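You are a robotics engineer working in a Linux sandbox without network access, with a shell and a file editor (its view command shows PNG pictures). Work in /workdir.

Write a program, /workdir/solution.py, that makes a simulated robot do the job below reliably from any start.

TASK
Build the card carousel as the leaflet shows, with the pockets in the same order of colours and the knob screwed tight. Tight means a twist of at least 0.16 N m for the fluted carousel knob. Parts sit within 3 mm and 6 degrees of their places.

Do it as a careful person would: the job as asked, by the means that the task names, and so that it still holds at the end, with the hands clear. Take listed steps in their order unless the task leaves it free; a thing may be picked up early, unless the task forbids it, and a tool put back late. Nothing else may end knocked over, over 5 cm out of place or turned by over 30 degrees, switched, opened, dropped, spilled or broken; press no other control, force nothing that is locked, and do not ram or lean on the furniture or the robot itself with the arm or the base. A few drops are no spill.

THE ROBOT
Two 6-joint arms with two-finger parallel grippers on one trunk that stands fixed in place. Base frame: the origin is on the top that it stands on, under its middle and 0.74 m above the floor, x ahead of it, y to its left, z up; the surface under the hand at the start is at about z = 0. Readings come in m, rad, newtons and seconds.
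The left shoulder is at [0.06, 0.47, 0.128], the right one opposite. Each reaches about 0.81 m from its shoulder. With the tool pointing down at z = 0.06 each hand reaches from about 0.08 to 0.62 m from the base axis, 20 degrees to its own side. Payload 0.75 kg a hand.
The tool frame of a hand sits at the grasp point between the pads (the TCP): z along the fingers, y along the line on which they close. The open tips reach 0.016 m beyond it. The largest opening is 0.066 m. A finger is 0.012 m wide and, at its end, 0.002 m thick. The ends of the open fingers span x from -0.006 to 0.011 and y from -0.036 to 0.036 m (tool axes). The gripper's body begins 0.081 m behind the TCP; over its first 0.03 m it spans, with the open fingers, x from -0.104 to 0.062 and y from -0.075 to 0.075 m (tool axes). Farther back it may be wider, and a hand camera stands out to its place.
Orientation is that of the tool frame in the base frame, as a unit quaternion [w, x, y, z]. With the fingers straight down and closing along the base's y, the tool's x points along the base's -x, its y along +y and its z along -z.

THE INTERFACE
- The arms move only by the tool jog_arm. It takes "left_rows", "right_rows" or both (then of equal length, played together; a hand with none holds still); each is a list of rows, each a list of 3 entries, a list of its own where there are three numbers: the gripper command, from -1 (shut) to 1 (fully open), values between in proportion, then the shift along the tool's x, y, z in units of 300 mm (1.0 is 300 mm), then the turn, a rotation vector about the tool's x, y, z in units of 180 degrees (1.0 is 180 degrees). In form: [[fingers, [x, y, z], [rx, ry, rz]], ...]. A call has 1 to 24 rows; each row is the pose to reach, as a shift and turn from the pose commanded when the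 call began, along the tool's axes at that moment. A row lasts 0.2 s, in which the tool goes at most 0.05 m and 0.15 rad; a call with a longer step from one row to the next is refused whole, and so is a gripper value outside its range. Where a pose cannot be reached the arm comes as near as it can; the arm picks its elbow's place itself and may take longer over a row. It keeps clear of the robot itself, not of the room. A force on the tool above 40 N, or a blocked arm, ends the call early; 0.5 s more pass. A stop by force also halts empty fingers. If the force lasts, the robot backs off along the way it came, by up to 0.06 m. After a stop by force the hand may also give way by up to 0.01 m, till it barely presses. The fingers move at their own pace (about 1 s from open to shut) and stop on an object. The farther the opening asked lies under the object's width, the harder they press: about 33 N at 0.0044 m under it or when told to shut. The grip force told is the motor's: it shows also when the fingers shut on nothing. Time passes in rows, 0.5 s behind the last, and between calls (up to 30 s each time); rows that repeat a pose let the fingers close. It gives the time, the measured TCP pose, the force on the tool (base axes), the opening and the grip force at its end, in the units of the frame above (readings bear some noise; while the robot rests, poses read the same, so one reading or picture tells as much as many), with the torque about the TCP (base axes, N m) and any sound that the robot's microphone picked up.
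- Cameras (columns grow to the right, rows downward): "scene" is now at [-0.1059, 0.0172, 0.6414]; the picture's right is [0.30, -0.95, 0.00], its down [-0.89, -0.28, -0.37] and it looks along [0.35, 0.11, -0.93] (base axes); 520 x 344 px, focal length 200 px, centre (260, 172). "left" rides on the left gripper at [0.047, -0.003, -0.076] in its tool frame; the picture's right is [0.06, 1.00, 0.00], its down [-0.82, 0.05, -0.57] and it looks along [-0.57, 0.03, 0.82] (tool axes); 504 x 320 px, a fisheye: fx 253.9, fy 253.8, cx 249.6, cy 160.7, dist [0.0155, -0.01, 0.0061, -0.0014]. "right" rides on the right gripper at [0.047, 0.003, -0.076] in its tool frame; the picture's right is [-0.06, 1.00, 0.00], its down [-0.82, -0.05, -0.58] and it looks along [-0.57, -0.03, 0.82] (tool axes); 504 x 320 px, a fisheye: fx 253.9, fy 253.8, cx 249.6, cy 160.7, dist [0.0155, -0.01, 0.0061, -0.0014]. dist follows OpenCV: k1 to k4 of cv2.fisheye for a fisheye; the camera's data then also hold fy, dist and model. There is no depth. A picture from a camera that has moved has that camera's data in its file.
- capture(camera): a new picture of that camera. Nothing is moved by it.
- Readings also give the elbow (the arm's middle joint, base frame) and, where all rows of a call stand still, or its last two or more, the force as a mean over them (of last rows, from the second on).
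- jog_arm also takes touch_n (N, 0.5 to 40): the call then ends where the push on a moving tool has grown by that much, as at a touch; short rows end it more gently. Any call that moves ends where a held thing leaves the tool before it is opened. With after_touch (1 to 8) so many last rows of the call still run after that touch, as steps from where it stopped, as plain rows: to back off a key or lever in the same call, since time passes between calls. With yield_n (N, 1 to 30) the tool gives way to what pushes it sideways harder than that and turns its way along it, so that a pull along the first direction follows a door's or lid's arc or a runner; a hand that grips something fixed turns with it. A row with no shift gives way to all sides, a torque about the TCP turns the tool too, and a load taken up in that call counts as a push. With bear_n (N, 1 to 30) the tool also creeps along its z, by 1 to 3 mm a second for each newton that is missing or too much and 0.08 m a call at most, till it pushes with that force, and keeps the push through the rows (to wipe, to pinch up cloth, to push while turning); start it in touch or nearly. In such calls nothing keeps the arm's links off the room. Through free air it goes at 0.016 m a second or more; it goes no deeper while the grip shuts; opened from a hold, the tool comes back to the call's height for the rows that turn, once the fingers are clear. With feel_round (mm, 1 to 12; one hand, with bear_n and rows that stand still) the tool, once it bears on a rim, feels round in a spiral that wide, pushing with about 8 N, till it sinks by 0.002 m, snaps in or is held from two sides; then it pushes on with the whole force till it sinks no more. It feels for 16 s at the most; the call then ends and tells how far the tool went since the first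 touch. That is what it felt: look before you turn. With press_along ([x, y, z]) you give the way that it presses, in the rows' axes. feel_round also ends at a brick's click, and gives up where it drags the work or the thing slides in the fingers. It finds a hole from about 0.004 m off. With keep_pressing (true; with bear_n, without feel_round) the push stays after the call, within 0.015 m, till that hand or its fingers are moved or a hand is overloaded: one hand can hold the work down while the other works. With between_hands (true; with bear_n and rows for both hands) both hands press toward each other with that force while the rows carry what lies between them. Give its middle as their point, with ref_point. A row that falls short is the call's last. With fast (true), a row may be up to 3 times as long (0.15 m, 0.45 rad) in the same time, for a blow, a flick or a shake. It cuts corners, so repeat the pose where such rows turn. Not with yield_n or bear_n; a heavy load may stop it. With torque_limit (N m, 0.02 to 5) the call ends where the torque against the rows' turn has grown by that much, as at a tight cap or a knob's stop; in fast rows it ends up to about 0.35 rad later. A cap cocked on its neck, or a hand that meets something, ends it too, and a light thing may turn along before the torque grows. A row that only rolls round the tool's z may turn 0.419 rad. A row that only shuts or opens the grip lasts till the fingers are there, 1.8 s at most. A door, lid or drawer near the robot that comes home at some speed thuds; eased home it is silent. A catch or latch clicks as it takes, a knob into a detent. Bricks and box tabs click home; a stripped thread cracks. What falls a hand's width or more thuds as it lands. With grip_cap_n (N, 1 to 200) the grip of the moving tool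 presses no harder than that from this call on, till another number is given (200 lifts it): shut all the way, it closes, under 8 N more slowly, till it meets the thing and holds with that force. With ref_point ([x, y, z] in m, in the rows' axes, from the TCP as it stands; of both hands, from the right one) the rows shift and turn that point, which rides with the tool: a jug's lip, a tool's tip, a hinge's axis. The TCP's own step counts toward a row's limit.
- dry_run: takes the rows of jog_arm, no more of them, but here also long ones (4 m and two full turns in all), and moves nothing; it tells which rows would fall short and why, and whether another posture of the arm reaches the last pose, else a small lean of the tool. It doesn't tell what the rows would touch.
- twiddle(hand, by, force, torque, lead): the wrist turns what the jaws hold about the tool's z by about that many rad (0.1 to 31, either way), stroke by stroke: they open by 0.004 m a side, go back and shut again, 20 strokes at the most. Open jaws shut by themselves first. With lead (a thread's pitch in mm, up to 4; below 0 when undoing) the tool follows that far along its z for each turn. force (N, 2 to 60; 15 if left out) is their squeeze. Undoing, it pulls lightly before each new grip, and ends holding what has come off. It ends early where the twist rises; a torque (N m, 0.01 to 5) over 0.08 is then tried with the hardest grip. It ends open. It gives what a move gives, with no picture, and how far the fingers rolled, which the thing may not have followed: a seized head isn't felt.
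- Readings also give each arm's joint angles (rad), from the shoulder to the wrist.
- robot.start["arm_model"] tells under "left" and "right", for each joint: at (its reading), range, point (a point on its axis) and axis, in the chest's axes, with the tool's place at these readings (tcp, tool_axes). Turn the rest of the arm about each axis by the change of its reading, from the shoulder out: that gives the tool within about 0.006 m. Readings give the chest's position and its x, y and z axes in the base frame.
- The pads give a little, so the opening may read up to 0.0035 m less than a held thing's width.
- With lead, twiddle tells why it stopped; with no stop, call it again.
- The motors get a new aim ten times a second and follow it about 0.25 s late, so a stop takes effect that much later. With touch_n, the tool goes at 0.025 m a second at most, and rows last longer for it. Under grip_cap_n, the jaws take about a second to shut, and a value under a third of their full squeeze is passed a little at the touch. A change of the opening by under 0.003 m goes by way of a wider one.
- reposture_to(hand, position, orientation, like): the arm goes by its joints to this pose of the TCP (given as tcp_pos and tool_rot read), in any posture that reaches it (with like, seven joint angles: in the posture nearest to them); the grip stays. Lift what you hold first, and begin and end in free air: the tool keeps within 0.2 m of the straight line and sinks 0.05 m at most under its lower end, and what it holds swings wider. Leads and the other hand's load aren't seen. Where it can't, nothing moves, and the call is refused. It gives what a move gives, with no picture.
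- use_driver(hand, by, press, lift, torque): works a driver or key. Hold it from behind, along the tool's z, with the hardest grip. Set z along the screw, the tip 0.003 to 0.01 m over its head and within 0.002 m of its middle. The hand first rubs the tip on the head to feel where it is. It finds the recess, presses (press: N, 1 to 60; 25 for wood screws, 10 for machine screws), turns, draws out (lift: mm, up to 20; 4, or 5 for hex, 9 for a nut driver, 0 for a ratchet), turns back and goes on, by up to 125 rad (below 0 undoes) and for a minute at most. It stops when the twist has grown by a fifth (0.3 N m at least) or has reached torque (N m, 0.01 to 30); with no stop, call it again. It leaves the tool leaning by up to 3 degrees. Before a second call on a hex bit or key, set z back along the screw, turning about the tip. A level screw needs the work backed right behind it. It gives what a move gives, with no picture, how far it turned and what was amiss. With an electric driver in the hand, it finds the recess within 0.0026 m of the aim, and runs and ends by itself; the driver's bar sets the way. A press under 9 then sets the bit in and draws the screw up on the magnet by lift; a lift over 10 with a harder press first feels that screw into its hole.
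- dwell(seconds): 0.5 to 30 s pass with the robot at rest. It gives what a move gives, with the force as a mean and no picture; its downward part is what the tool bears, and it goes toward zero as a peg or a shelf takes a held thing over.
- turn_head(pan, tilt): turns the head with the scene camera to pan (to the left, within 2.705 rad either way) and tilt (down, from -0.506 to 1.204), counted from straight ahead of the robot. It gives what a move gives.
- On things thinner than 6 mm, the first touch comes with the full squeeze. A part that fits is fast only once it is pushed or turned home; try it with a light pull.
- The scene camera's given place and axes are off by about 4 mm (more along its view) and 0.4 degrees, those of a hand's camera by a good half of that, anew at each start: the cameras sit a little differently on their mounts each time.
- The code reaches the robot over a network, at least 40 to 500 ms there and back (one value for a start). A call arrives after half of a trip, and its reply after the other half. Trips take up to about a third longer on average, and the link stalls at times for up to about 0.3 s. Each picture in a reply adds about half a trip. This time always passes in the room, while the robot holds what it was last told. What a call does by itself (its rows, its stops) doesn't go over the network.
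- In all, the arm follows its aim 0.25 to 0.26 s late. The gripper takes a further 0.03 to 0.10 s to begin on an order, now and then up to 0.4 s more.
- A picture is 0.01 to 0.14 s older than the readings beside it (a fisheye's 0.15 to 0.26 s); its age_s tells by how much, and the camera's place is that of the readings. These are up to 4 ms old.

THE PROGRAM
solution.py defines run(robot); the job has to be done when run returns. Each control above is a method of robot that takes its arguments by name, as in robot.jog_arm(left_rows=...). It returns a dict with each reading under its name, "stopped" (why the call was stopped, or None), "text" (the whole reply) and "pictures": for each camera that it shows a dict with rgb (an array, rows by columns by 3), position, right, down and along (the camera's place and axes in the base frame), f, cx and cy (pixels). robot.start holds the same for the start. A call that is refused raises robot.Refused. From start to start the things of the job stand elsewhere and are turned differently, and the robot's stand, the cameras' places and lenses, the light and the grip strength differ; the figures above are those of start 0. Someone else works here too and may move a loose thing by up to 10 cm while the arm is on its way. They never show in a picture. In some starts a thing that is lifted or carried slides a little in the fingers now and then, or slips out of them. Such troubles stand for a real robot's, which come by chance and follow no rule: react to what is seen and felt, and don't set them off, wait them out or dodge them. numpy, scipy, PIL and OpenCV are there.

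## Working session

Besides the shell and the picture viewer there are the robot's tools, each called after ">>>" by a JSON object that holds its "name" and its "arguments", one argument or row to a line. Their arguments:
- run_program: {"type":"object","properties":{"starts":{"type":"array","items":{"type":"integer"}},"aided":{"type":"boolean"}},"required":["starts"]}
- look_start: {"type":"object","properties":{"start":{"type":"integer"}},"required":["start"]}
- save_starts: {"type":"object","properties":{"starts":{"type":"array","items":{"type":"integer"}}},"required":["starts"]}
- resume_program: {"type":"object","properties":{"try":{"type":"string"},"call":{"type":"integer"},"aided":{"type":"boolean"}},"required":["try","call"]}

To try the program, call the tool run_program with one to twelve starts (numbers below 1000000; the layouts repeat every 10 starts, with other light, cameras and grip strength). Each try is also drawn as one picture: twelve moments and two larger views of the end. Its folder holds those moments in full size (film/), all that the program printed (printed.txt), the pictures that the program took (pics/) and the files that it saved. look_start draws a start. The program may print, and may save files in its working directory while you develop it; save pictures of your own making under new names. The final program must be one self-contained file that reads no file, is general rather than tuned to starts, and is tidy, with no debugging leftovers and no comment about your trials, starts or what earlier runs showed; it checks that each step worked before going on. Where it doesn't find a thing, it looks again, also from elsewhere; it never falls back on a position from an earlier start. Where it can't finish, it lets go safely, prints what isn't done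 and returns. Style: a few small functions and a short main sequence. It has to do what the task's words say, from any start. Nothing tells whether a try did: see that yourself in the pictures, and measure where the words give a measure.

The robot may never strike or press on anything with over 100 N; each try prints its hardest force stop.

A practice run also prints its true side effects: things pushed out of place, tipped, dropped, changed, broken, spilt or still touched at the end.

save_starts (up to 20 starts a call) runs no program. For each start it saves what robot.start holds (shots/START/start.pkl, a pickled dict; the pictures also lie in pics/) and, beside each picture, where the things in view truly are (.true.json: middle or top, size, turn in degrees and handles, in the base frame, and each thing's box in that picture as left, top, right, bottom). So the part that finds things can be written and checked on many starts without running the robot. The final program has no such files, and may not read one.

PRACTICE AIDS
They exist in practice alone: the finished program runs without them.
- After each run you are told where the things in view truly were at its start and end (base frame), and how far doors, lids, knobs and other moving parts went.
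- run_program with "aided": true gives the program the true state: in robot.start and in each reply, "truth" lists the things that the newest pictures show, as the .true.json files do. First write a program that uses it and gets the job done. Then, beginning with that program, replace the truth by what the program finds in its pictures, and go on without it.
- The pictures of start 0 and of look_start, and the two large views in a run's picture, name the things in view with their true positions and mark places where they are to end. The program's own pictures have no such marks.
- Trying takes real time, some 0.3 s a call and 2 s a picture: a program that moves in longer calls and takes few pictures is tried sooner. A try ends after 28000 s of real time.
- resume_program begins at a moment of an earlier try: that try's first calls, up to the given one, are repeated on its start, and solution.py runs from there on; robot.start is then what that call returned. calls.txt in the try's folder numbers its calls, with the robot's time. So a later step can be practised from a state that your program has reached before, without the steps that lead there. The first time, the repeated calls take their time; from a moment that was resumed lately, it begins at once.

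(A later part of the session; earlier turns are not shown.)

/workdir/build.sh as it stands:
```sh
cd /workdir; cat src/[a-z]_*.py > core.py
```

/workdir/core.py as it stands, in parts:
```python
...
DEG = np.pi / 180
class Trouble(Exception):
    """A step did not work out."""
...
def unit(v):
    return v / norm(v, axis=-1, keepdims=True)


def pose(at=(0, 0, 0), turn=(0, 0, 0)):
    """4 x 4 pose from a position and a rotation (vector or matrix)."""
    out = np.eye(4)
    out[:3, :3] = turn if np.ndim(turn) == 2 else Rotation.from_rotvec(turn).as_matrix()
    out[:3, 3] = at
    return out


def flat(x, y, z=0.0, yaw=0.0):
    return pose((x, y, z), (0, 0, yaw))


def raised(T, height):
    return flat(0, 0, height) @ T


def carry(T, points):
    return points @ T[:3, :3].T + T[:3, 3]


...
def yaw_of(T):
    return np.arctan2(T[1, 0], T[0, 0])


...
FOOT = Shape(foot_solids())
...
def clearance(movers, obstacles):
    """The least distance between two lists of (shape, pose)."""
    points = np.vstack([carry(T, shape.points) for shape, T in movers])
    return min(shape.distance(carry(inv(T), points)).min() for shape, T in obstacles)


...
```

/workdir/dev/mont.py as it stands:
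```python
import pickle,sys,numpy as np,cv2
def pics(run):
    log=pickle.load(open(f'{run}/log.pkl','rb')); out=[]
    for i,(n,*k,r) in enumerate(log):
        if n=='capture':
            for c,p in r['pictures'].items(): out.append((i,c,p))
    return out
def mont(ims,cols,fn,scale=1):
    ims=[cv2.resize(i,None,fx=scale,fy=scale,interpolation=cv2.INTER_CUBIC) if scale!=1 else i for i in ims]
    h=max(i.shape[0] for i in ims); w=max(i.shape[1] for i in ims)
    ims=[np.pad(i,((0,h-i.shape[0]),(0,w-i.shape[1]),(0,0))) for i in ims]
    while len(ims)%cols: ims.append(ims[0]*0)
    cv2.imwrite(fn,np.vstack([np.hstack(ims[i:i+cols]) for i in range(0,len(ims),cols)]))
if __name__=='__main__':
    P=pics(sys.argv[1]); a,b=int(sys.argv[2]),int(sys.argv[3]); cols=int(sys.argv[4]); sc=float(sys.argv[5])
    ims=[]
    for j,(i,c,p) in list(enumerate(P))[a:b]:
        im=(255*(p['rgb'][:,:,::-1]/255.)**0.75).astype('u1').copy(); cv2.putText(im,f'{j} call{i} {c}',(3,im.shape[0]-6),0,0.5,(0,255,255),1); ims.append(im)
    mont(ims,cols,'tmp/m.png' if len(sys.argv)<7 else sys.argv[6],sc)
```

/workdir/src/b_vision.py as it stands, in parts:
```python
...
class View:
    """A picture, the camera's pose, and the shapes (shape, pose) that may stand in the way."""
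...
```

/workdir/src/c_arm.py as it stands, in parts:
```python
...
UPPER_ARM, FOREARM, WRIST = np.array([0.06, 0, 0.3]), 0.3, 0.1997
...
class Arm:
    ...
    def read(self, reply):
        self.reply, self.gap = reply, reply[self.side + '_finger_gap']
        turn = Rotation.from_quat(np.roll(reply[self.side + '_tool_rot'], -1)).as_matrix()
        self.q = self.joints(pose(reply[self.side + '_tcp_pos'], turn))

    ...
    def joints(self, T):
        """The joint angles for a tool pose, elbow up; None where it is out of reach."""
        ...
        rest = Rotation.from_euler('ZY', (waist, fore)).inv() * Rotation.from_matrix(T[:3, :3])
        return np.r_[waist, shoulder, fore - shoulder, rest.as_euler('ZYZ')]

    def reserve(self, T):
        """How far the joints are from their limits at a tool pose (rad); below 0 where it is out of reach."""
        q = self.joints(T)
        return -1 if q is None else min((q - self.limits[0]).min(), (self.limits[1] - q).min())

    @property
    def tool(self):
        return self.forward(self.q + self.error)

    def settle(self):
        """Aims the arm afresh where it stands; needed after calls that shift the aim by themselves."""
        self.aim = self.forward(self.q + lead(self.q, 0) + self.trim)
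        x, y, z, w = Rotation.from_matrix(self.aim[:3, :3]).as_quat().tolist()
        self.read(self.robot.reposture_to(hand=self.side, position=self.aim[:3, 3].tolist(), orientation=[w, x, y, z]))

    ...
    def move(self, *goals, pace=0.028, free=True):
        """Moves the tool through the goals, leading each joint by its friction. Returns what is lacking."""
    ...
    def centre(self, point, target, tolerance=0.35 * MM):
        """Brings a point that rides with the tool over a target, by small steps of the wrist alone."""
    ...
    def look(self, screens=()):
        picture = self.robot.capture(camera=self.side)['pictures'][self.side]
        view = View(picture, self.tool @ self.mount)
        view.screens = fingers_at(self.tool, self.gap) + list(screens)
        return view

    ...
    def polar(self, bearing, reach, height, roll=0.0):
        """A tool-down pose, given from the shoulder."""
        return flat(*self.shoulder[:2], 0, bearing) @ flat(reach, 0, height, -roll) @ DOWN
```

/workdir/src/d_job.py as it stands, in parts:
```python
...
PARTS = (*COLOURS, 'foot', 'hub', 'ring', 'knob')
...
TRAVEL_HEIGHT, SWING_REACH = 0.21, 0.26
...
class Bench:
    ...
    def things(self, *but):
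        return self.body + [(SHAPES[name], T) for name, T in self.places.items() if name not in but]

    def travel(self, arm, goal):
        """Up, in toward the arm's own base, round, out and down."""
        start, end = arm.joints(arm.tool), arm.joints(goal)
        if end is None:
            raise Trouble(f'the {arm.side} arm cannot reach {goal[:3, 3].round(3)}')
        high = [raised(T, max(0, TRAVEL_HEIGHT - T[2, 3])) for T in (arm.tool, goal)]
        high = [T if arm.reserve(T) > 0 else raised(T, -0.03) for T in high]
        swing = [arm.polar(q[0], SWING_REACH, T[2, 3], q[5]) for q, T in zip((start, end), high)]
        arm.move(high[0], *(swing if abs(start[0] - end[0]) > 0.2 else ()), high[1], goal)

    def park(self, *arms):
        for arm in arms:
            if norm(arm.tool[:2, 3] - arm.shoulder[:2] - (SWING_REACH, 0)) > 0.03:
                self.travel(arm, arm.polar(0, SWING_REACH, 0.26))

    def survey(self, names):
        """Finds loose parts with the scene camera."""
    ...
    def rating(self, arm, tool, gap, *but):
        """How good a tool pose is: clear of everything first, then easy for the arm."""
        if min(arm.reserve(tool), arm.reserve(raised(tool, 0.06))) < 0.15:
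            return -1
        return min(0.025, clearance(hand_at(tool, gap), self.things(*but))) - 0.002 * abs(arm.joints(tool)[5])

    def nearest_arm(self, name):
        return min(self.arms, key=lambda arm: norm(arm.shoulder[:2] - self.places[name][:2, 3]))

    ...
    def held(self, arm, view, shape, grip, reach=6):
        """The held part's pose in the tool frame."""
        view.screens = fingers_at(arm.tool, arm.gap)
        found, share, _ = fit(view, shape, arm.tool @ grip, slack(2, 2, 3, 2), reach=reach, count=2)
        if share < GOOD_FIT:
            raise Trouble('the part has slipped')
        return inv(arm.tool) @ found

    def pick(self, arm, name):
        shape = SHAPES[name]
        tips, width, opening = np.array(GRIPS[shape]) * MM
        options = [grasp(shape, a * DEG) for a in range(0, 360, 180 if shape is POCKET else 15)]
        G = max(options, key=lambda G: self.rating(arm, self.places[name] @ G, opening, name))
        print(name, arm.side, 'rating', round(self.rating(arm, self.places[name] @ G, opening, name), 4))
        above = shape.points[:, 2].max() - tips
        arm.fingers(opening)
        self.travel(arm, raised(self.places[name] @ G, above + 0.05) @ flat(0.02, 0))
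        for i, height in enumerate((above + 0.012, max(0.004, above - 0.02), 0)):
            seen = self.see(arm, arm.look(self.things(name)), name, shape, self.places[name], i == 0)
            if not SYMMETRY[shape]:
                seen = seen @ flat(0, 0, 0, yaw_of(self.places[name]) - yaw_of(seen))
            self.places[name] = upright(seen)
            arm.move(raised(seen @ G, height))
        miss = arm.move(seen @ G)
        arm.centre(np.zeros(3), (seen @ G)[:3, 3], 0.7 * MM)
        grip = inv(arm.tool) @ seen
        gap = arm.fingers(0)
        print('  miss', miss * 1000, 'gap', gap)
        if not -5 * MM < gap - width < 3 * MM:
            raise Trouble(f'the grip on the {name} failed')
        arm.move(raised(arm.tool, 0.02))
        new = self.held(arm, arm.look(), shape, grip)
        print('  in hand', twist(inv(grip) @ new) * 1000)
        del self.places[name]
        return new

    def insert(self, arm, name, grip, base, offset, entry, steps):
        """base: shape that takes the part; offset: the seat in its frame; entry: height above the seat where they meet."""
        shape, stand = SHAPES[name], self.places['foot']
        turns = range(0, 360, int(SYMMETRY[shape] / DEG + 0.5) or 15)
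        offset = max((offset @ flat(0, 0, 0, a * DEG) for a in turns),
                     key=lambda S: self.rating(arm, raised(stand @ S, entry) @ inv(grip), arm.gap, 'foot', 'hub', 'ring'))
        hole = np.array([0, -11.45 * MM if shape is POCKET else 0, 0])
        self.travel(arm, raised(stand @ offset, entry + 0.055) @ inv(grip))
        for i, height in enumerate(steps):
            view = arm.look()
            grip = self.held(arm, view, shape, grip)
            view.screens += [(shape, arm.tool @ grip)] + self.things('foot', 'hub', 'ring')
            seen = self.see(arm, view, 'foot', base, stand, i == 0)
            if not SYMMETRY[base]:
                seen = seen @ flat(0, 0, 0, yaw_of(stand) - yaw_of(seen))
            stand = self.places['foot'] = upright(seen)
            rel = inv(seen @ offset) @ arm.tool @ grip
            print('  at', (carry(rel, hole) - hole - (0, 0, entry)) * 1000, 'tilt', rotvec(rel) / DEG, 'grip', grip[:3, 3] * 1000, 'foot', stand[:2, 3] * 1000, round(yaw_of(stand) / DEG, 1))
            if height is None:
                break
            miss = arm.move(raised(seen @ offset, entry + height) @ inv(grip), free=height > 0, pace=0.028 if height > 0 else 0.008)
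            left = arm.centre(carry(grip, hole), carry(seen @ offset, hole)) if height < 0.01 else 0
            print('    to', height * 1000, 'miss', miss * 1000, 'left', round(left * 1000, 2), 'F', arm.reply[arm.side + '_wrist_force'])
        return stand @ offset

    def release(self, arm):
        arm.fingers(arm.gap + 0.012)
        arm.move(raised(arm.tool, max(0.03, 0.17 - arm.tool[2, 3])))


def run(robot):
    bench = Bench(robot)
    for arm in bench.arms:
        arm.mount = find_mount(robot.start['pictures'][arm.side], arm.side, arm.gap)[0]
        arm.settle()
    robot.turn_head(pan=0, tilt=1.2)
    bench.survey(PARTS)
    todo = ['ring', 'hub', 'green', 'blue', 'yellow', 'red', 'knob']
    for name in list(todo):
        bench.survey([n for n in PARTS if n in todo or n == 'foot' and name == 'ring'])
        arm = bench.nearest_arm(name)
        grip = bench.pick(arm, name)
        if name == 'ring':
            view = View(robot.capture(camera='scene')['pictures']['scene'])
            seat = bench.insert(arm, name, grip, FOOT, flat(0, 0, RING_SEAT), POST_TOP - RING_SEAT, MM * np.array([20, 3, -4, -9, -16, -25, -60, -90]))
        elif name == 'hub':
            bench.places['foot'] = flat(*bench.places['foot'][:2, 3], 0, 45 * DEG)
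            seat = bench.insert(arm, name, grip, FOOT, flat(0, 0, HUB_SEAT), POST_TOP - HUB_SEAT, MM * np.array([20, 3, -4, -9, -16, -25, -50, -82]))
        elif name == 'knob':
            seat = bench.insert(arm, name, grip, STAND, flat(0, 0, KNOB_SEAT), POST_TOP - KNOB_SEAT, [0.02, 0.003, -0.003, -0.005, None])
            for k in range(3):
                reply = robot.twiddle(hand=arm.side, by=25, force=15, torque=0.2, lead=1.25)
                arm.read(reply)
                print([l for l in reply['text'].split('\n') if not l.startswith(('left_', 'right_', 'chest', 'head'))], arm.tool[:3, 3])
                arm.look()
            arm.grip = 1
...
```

View /workdir/tmp/m.png

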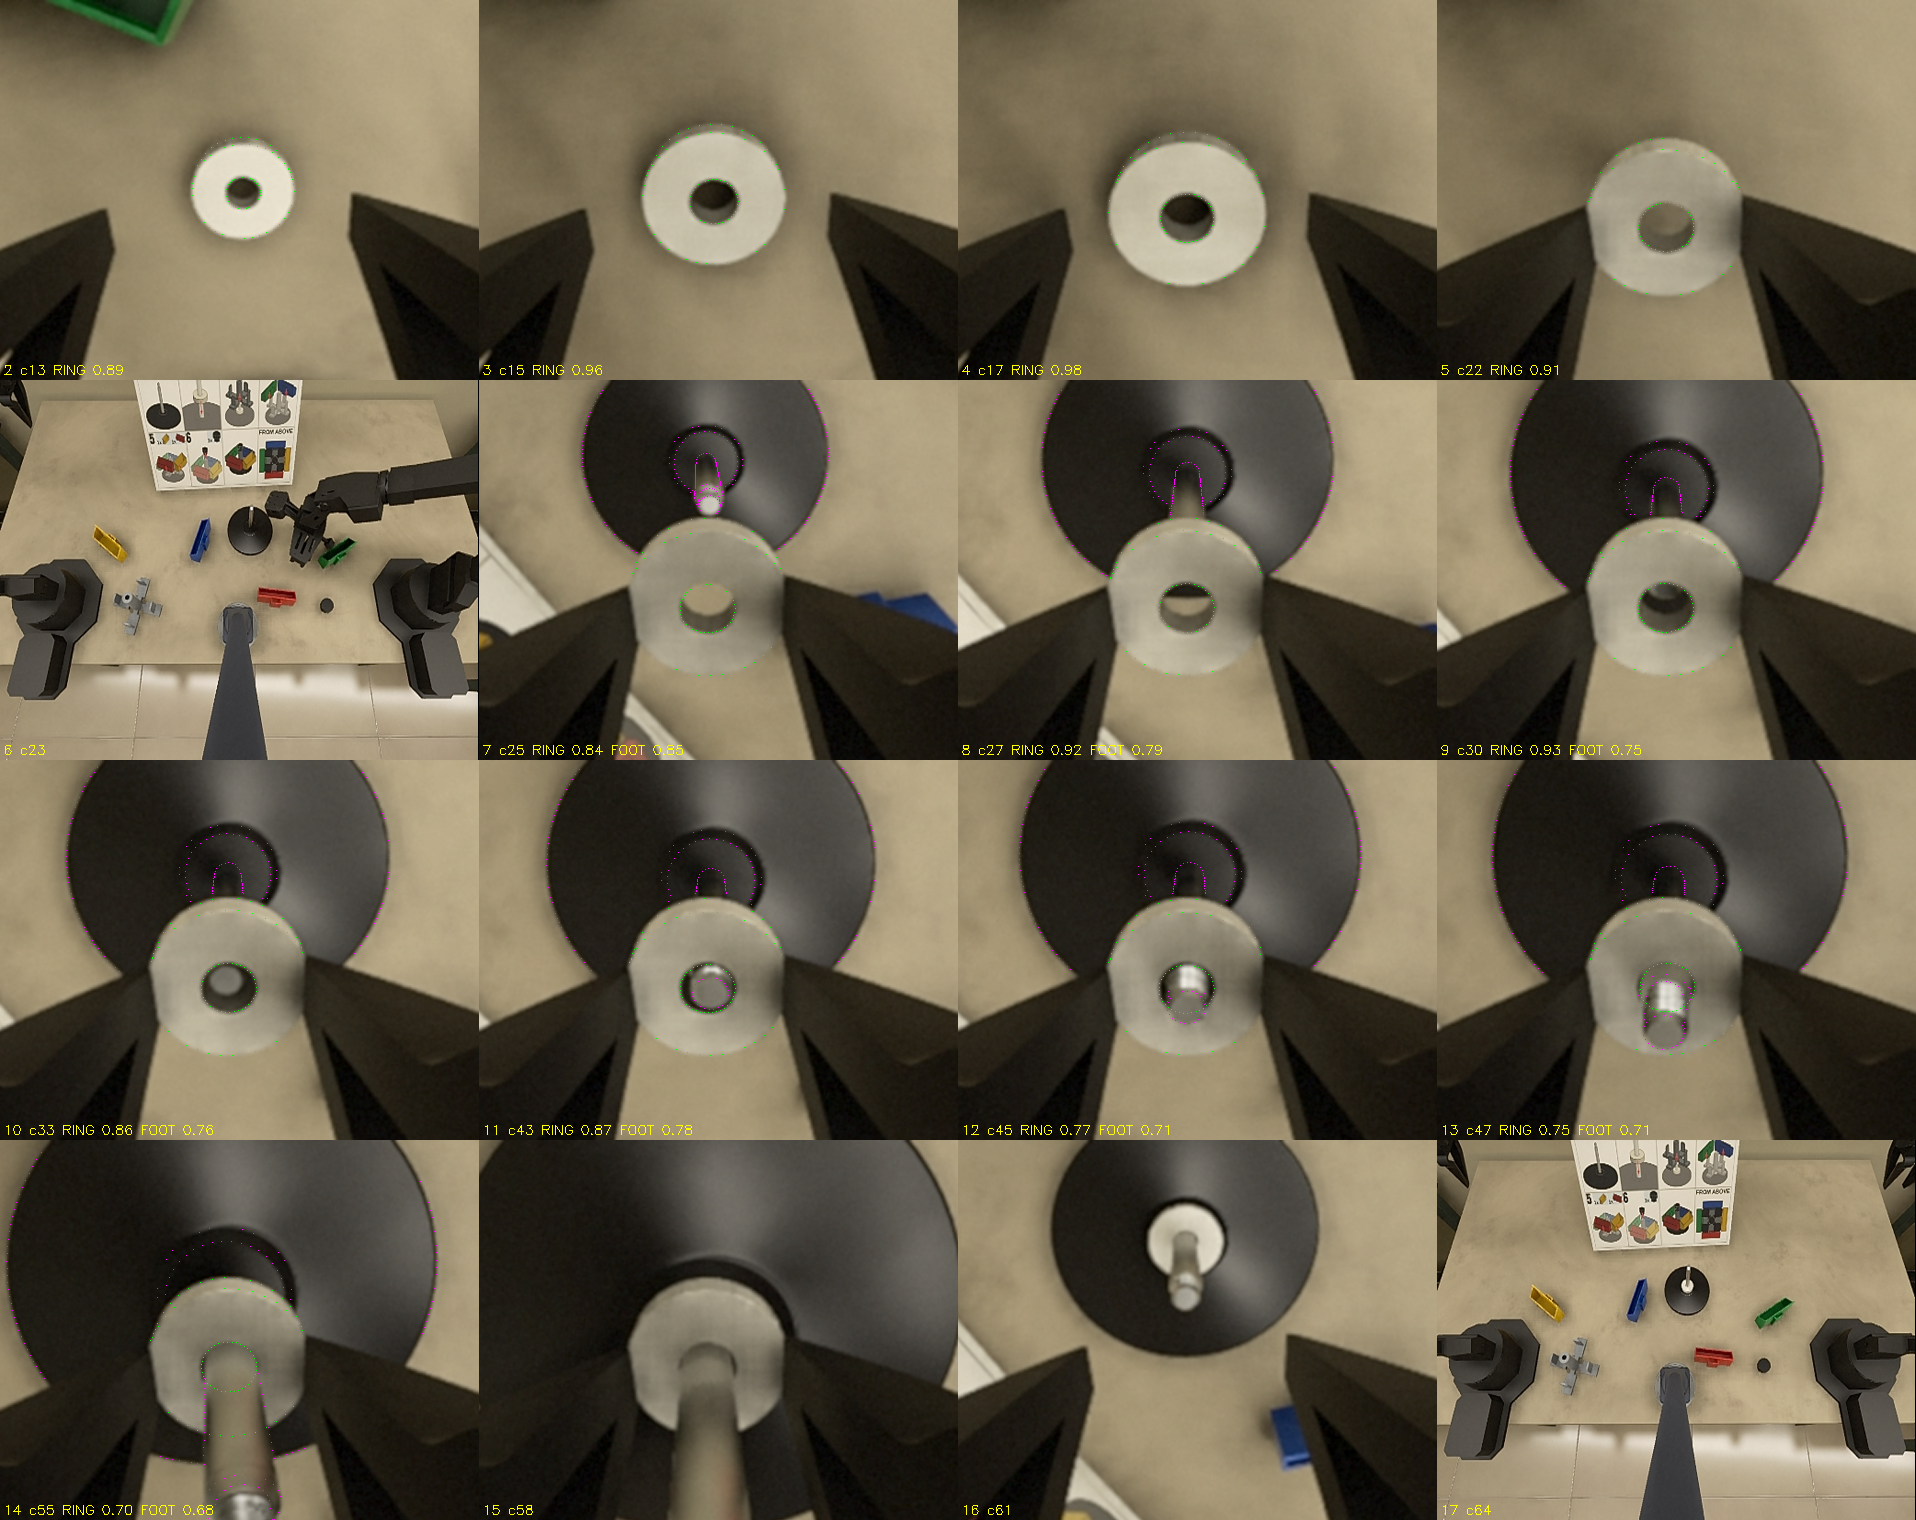

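```bash
cd /workdir && python3 - <<'E'
s=open('src/c_arm.py').read()
s=s.replace('''    @property
    def tool(self):''','''    def eased(self, T):
        """The pose, leaned outward as far as needed to bring it within easy reach."""
        across = unit(np.cross(T[:3, 3] - self.shoulder, (0, 0, 1)))
        for lean in range(0, 40, 2):
            leaned = pose(T[:3, 3], pose(turn=across * lean * DEG)[:3, :3] @ T[:3, :3])
            if norm(carry(leaned, np.array([0, 0, -WRIST])) - self.shoulder) < 0.59:
                break
        return leaned

    @property
    def tool(self):''')
open('src/c_arm.py','w').write(s)
s=open('src/d_job.py').read()
a=s.index("        start, end = arm.joints(arm.tool)"); b=s.index("    def park")
s=s[:a]+'''        goal = arm.eased(goal)
        start, end = arm.joints(arm.tool), arm.joints(goal)
        if end is None:
            raise Trouble(f'the {arm.side} arm cannot reach {goal[:3, 3].round(3)}')
        high = [arm.eased(raised(T, max(0, TRAVEL_HEIGHT - T[2, 3]))) for T in (arm.tool, goal)]
        swing = [arm.polar(q[0], SWING_REACH, T[2, 3], q[5]) for q, T in zip((start, end), high)]
        arm.move(high[0], *(swing if abs(start[0] - end[0]) > 0.35 else ()), high[1], goal)

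'''+s[b:]
s=s.replace("if min(arm.reserve(tool), arm.reserve(raised(tool, 0.06))) < 0.15:","if arm.reserve(tool) < 0.15:")
s=s.replace("arm.move(raised(seen @ G, height))","arm.move(arm.eased(raised(seen @ G, height)))")
s=s.replace("""            miss = arm.move(raised(seen @ offset, entry + height) @ inv(grip), free=height > 0, pace=0.028 if height > 0 else 0.008)
            left = arm.centre(carry(grip, hole), carry(seen @ offset, hole)) if height < 0.01 else 0
""","""            goal = raised(seen @ offset, entry + height) @ inv(grip)
            miss = arm.move(arm.eased(goal) if height > 0.01 else goal, free=height > 0, pace=0.028 if height > 0 else 0.008)
            left = arm.centre(carry(grip, hole), carry(seen @ offset, hole)) if 0 < height < 0.01 else 0
""")
s=s.replace("arm.move(raised(arm.tool, max(0.03, 0.17 - arm.tool[2, 3])))","arm.move(raised(arm.tool, 0.03), arm.eased(raised(arm.tool, max(0.04, 0.17 - arm.tool[2, 3]))))")
s=s.replace('''    def release(self, arm):''','''    def stand_cost(self, xy):
        reach = max(norm(xy - arm.shoulder[:2]) for arm in self.arms)
        room = clearance([(FOOT, flat(*xy))], self.things('foot'))
        return (max(0, reach - 0.50) + max(0, 0.18 - xy[0]) + 0.5 * max(0, 0.05 - room) + 10 * max(0, 0.015 - room))

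    def shift_foot(self):
        spots = np.mgrid[0.14:0.245:0.01, -0.06:0.065:0.01].reshape(2, -1).T
        best = min(spots, key=self.stand_cost)
        print('foot spot', best * 1000, self.stand_cost(best), self.stand_cost(self.places['foot'][:2, 3]))
        if self.stand_cost(self.places['foot'][:2, 3]) < self.stand_cost(best) + 0.015:
            return
        arm = self.nearest_arm('foot')
        grip = self.pick(arm, 'foot')
        spot = flat(*best, 0, yaw_of(arm.tool @ grip))
        arm.move(raised(spot, 0.02) @ inv(grip))
        grip = self.held(arm, arm.look(), FOOT, grip)
        print('  put', arm.move(raised(spot, 0.003) @ inv(grip)) * 1000, arm.move(raised(spot, -0.002) @ inv(grip), free=False) * 1000)
        self.release(arm)
        self.places['foot'] = spot

    def release(self, arm):''')
s=s.replace("    bench.survey(PARTS)\n","    bench.survey(PARTS)\n    bench.shift_foot()\n")
s=s.replace("            view = View(robot.capture(camera='scene')['pictures']['scene'])\n","")
s=s.replace("[20, 3, -4, -9, -16, -25, -60, -90]","[20, 3, -8, -25, -91]").replace("[20, 3, -4, -9, -16, -25, -50, -82]","[20, 3, -8, -18, -40, -83]")
open('src/d_job.py','w').write(s)
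E
sh build.sh
```

```text
(no output)
```

>>> {"name": "run_program", "arguments": {
  "starts": [10,12],
  "aided": true
}}

```text
start 10: the program ran to its end; ended at 206 s after 95 calls; force stops 0; side effects: carousel hub is still touched; picture: runs/010_start10/film.png
truly, at the start (base frame, m): carousel foot middle [0.239, -0.035, 0.057], turned -19.0 degrees; white thrust ring middle [0.168, -0.173, 0.004], turned 40.0 degrees; grey carousel hub middle [0.053, 0.266, 0.035], turned 79.0 degrees; red card pocket middle [0.066, -0.099, 0.025], turned 84.0 degrees; yellow card pocket middle [0.196, 0.356, 0.025], turned -125.0 degrees; blue card pocket middle [0.204, 0.102, 0.025], turned 163.0 degrees; green card pocket middle [0.17, -0.274, 0.025], turned 120.0 degrees; fluted carousel knob middle [0.048, -0.229, 0.014], turned 28.0 degrees; leaflet middle [0.46, 0.045, 0.133], turned -87.0 degrees
truly, at the end (base frame, m): carousel foot middle [0.199, -0.01, 0.057], turned -19.0 degrees; white thrust ring middle [0.199, -0.01, 0.026], turned 40.0 degrees; grey carousel hub middle [0.2, -0.01, 0.133], turned 129.0 degrees; red card pocket middle [0.066, -0.099, 0.025], turned 84.0 degrees; yellow card pocket middle [0.196, 0.356, 0.025], turned -125.0 degrees; blue card pocket middle [0.204, 0.102, 0.025], turned 163.0 degrees; green card pocket middle [0.17, -0.274, 0.025], turned 120.0 degrees; fluted carousel knob middle [0.048, -0.229, 0.014], turned 28.0 degrees; leaflet middle [0.46, 0.045, 0.133], turned -87.0 degrees
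foot spot [200. -10.] 0.008834985861272748 0.03944825150771576
foot right rating 0.0248
  miss [-0.3 -0.2  1. ] gap 0.0094
  in hand [ 0.2  0.   0.2  1.3 -1.6  2. ]
  put [0.7 1.2 2.9] [ 0.7  0.1 -1.8]
ring right rating 0.0078
  miss [-0.  -0.4 -0.3] gap 0.0306
  in hand [-0.  -0.4  0.  -8.9 -3.8 -1.1]
  at [ 8.2  0.8 64.9] tilt [ 0.6 -0.6  0.2] grip [ 4.6 -0.1 19.8] foot [201.6  -8.3] 0.0
    to 20.0 miss [ 1.  -0.1  2.7] left 0 F [3.4, 8.8, 1.2]
  at [-1.   0.6 17.5] tilt [-0.1 -0.1  0. ] grip [ 4.6 -0.1 19.5] foot [201.5  -8.7] 0.0
    to 3.0 miss [0.9 0.7 0.1] left 0.33 F [-3.1, -7.9, -4.3]
  at [-0.3 -0.1  3.7] tilt [ 0.2 -0.  -0. ] grip [ 4.6 -0.1 19.5] foot [201.5  -8.9] 0.0
    to -8.0 miss [0.4 0.3 1.7] left 0 F [0.8, 3.5, -1.6]
  at [-0.4 -0.  -9.9] tilt [-0.9  0.7 -0.1] grip [ 4.7 -0.1 19.5] foot [201.4  -9.5] 0.0
    to -25.0 miss [-0.3  0.3 -0.5] left 0 F [3.7, 9.7, 5.2]
  at [  0.   -0.5 -25.2] tilt [ 1.8 -1.3 -0.1] grip [ 4.5 -0.1 20. ] foot [201.7  -9.1] 0.0
    to -91.0 miss [-0.1  0.6 -1.2] left 0 F [-0.2, -0.8, 2.8]
hub left rating 0.0249
  miss [-0.3  0.  -0.1] gap 0.0224
  in hand [-0.1 -0.2 -0.1  2.3  1.6 -1.9]
  at [ 3.9  0.6 55. ] tilt [-0.5 -0.   0.3] grip [ 3.7  0.  66.7] foot [204.9 -10.3] 45.0
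    to 20.0 miss [-1.1  0.3  1.3] left 0 F [3.3, -11.3, 2.9]
  at [-0.6 -0.5 18.9] tilt [-0.   0.1  0.1] grip [ 3.7  0.  66.7] foot [205.2 -11.1] 45.0
    to 3.0 miss [-1.3  0.2  1.5] left 1.53 F [1.4, -5.1, 2.1]
  at [-1.7  0.1  3.8] tilt [ 0.1  0.3 -0.2] grip [ 3.6  0.  66.7] foot [205.2 -10.8] 45.0
    to -8.0 miss [-0.5  0.2 -0.7] left 0 F [2.3, -8.7, 2.6]
  at [ 0.2 -0.1 -7.3] tilt [ 0.  -0.6 -0.6] grip [ 4.3  0.2 66.7] foot [205.3 -11. ] 45.0
    to -18.000000000000004 miss [ 0.5 -0.2 -3.3] left 0 F [-1.6, 4.7, -2.5]
Traceback (most recent call last):
  File "/workdir/dev/hooks.py", line 16, in wrap_run
    try: (entry or core.run)(robot)
         ~~~~~~~~~~~~~~~~~~~^^^^^^^
  File "/workdir/core.py", line 747, in run
    seat = bench.insert(arm, name, grip, FOOT, flat(0, 0, HUB_SEAT), POST_TOP - HUB_SEAT, MM * np.array([20, 3, -8, -18, -40, -83]))
  File "/workdir/core.py", line 689, in insert
    grip = self.held(arm, view, shape, grip)
  File "/workdir/core.py", line 648, in held
    raise Trouble('the part has slipped')
core.Trouble: the part has slipped

start 12: the program ran to its end; ended at 145 s after 68 calls; force stops 0; side effects: none; picture: runs/010_start12/film.png
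truly, at the start (base frame, m): carousel foot middle [0.164, -0.053, 0.057], turned -43.0 degrees; white thrust ring middle [0.29, -0.251, 0.004], turned -36.0 degrees; grey carousel hub middle [0.063, 0.257, 0.035], turned 176.0 degrees; red card pocket middle [0.078, -0.238, 0.025], turned 122.0 degrees; yellow card pocket middle [0.261, 0.379, 0.025], turned 161.0 degrees; blue card pocket middle [0.151, 0.124, 0.025], turned 130.0 degrees; green card pocket middle [0.134, -0.345, 0.025], turned -165.0 degrees; fluted carousel knob middle [-0.017, -0.253, 0.014], turned 155.0 degrees; leaflet middle [0.48, -0.005, 0.133], turned -99.0 degrees
truly, at the end (base frame, m): carousel foot middle [0.233, 0.002, 0.057], turned -43.0 degrees; white thrust ring middle [0.234, 0.002, 0.026], turned -84.0 degrees; grey carousel hub middle [0.157, 0.248, 0.035], turned 175.0 degrees; red card pocket middle [0.078, -0.238, 0.025], turned 122.0 degrees; yellow card pocket middle [0.261, 0.379, 0.025], turned 161.0 degrees; blue card pocket middle [0.151, 0.124, 0.025], turned 130.0 degrees; green card pocket middle [0.134, -0.345, 0.025], turned -165.0 degrees; fluted carousel knob middle [-0.017, -0.253, 0.014], turned 155.0 degrees
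foot spot [230.   0.] 0.0064036559989160274 0.04927713802041238
foot right rating 0.0249
  miss [-0.4  0.1  1.1] gap 0.0096
  in hand [ 0.6  0.8  1.2  4.8 -2.8 -3.4]
  put [0.3 2.1 1.6] [ 0.5  1.2 -2.5]
ring right rating 0.0192
  miss [0.4 0.1 1.1] gap 0.031
  in hand [ -0.4  -0.2   0.4   3.6 -12.4  -1.1]
  at [-2.1  4.5 51.8] tilt [-1.6  0.2  0.2] grip [ 3.8 -0.1 21.8] foot [230.6   2.2] 0.2
    to 20.0 miss [-0.3 -0.4  0.1] left 0 F [3.8, 8.9, 1.6]
  at [ 0.1  0.4 19.2] tilt [-0.1  1.2 -0.5] grip [ 3.6 -0.  22.2] foot [230.5   2.4] 0.2
    to 3.0 miss [ 1.6 -0.2 -1.8] left 0.29 F [-4.7, -12.4, -6.1]
  at [-0.   0.5  6.4] tilt [0.1 0.2 0. ] grip [ 3.6  0.  22.2] foot [230.2   2.3] 0.2
    to -8.0 miss [-0.1 -0.   1.5] left 0 F [2.5, 6.7, 1.2]
  at [ 0.5  0.3 -9.5] tilt [-0.9  0.5  0.1] grip [ 3.6  0.  22.2] foot [229.7   2.1] 0.2
    to -25.0 miss [ -0.3   0.7 -11.8] left 0 F [-3.7, -11.9, -2.0]
  at [  0.3  -0.2 -12.4] tilt [-0.6  0.2 -0.3] grip [ 4.   0.  21.8] foot [229.8   2. ] 0.2
    to -91.0 miss [-0.2 -0.1 -1. ] left 0 F [3.2, 12.9, 6.2]
hub left rating 0.0249
Traceback (most recent call last):
  File "/workdir/dev/hooks.py", line 16, in wrap_run
    try: (entry or core.run)(robot)
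         ~~~~~~~~~~~~~~~~~~~^^^^^^^
  File "/workdir/core.py", line 742, in run
    grip = bench.pick(arm, name)
  File "/workdir/core.py", line 661, in pick
    seen = self.see(arm, arm.look(self.things(name)), name, shape, self.places[name], i == 0)
  File "/workdir/core.py", line 640, in see
    raise Trouble(f'the {name} is not where it was')
core.Trouble: the hub is not where it was
```

```bash
cd /workdir && python3 dev/show.py runs/010_start10 19:31 4 1.45 86,0,418,240
```

```text
28 pictures
```

View /workdir/tmp/m.png

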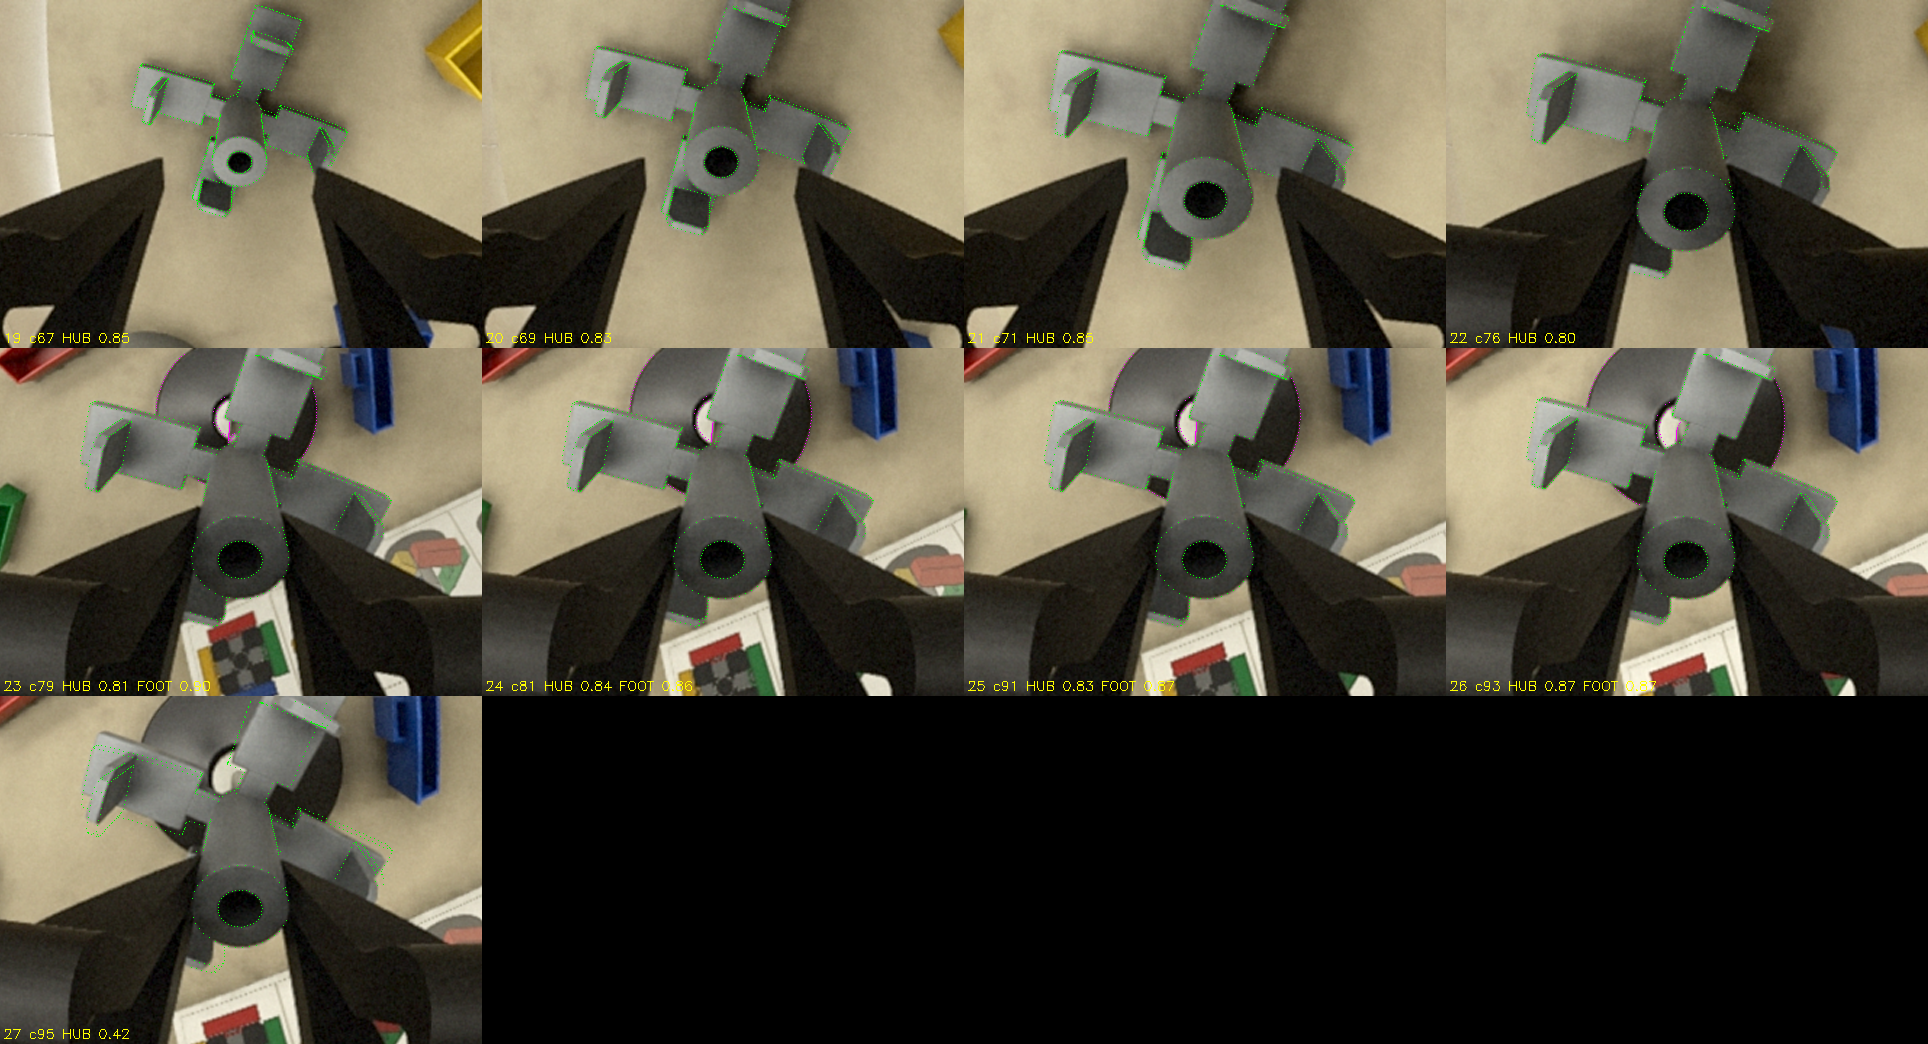

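```bash
cd /workdir && ls && wc -l src/*.py dev/*.py
```

```text
__pycache__
build.sh
core.py
dev
pics
runs
shots
solution.py
src
start0
tmp
  191 src/a_geometry.py
  216 src/b_vision.py
  154 src/c_arm.py
  206 src/d_job.py
   88 dev/ba.py
    9 dev/crop.py
    3 dev/dev_solution.py
   41 dev/devlib.py
  114 dev/geo.py
   19 dev/hooks.py
   19 dev/mont.py
   16 dev/plot.py
   18 dev/show.py
 1094 total
```

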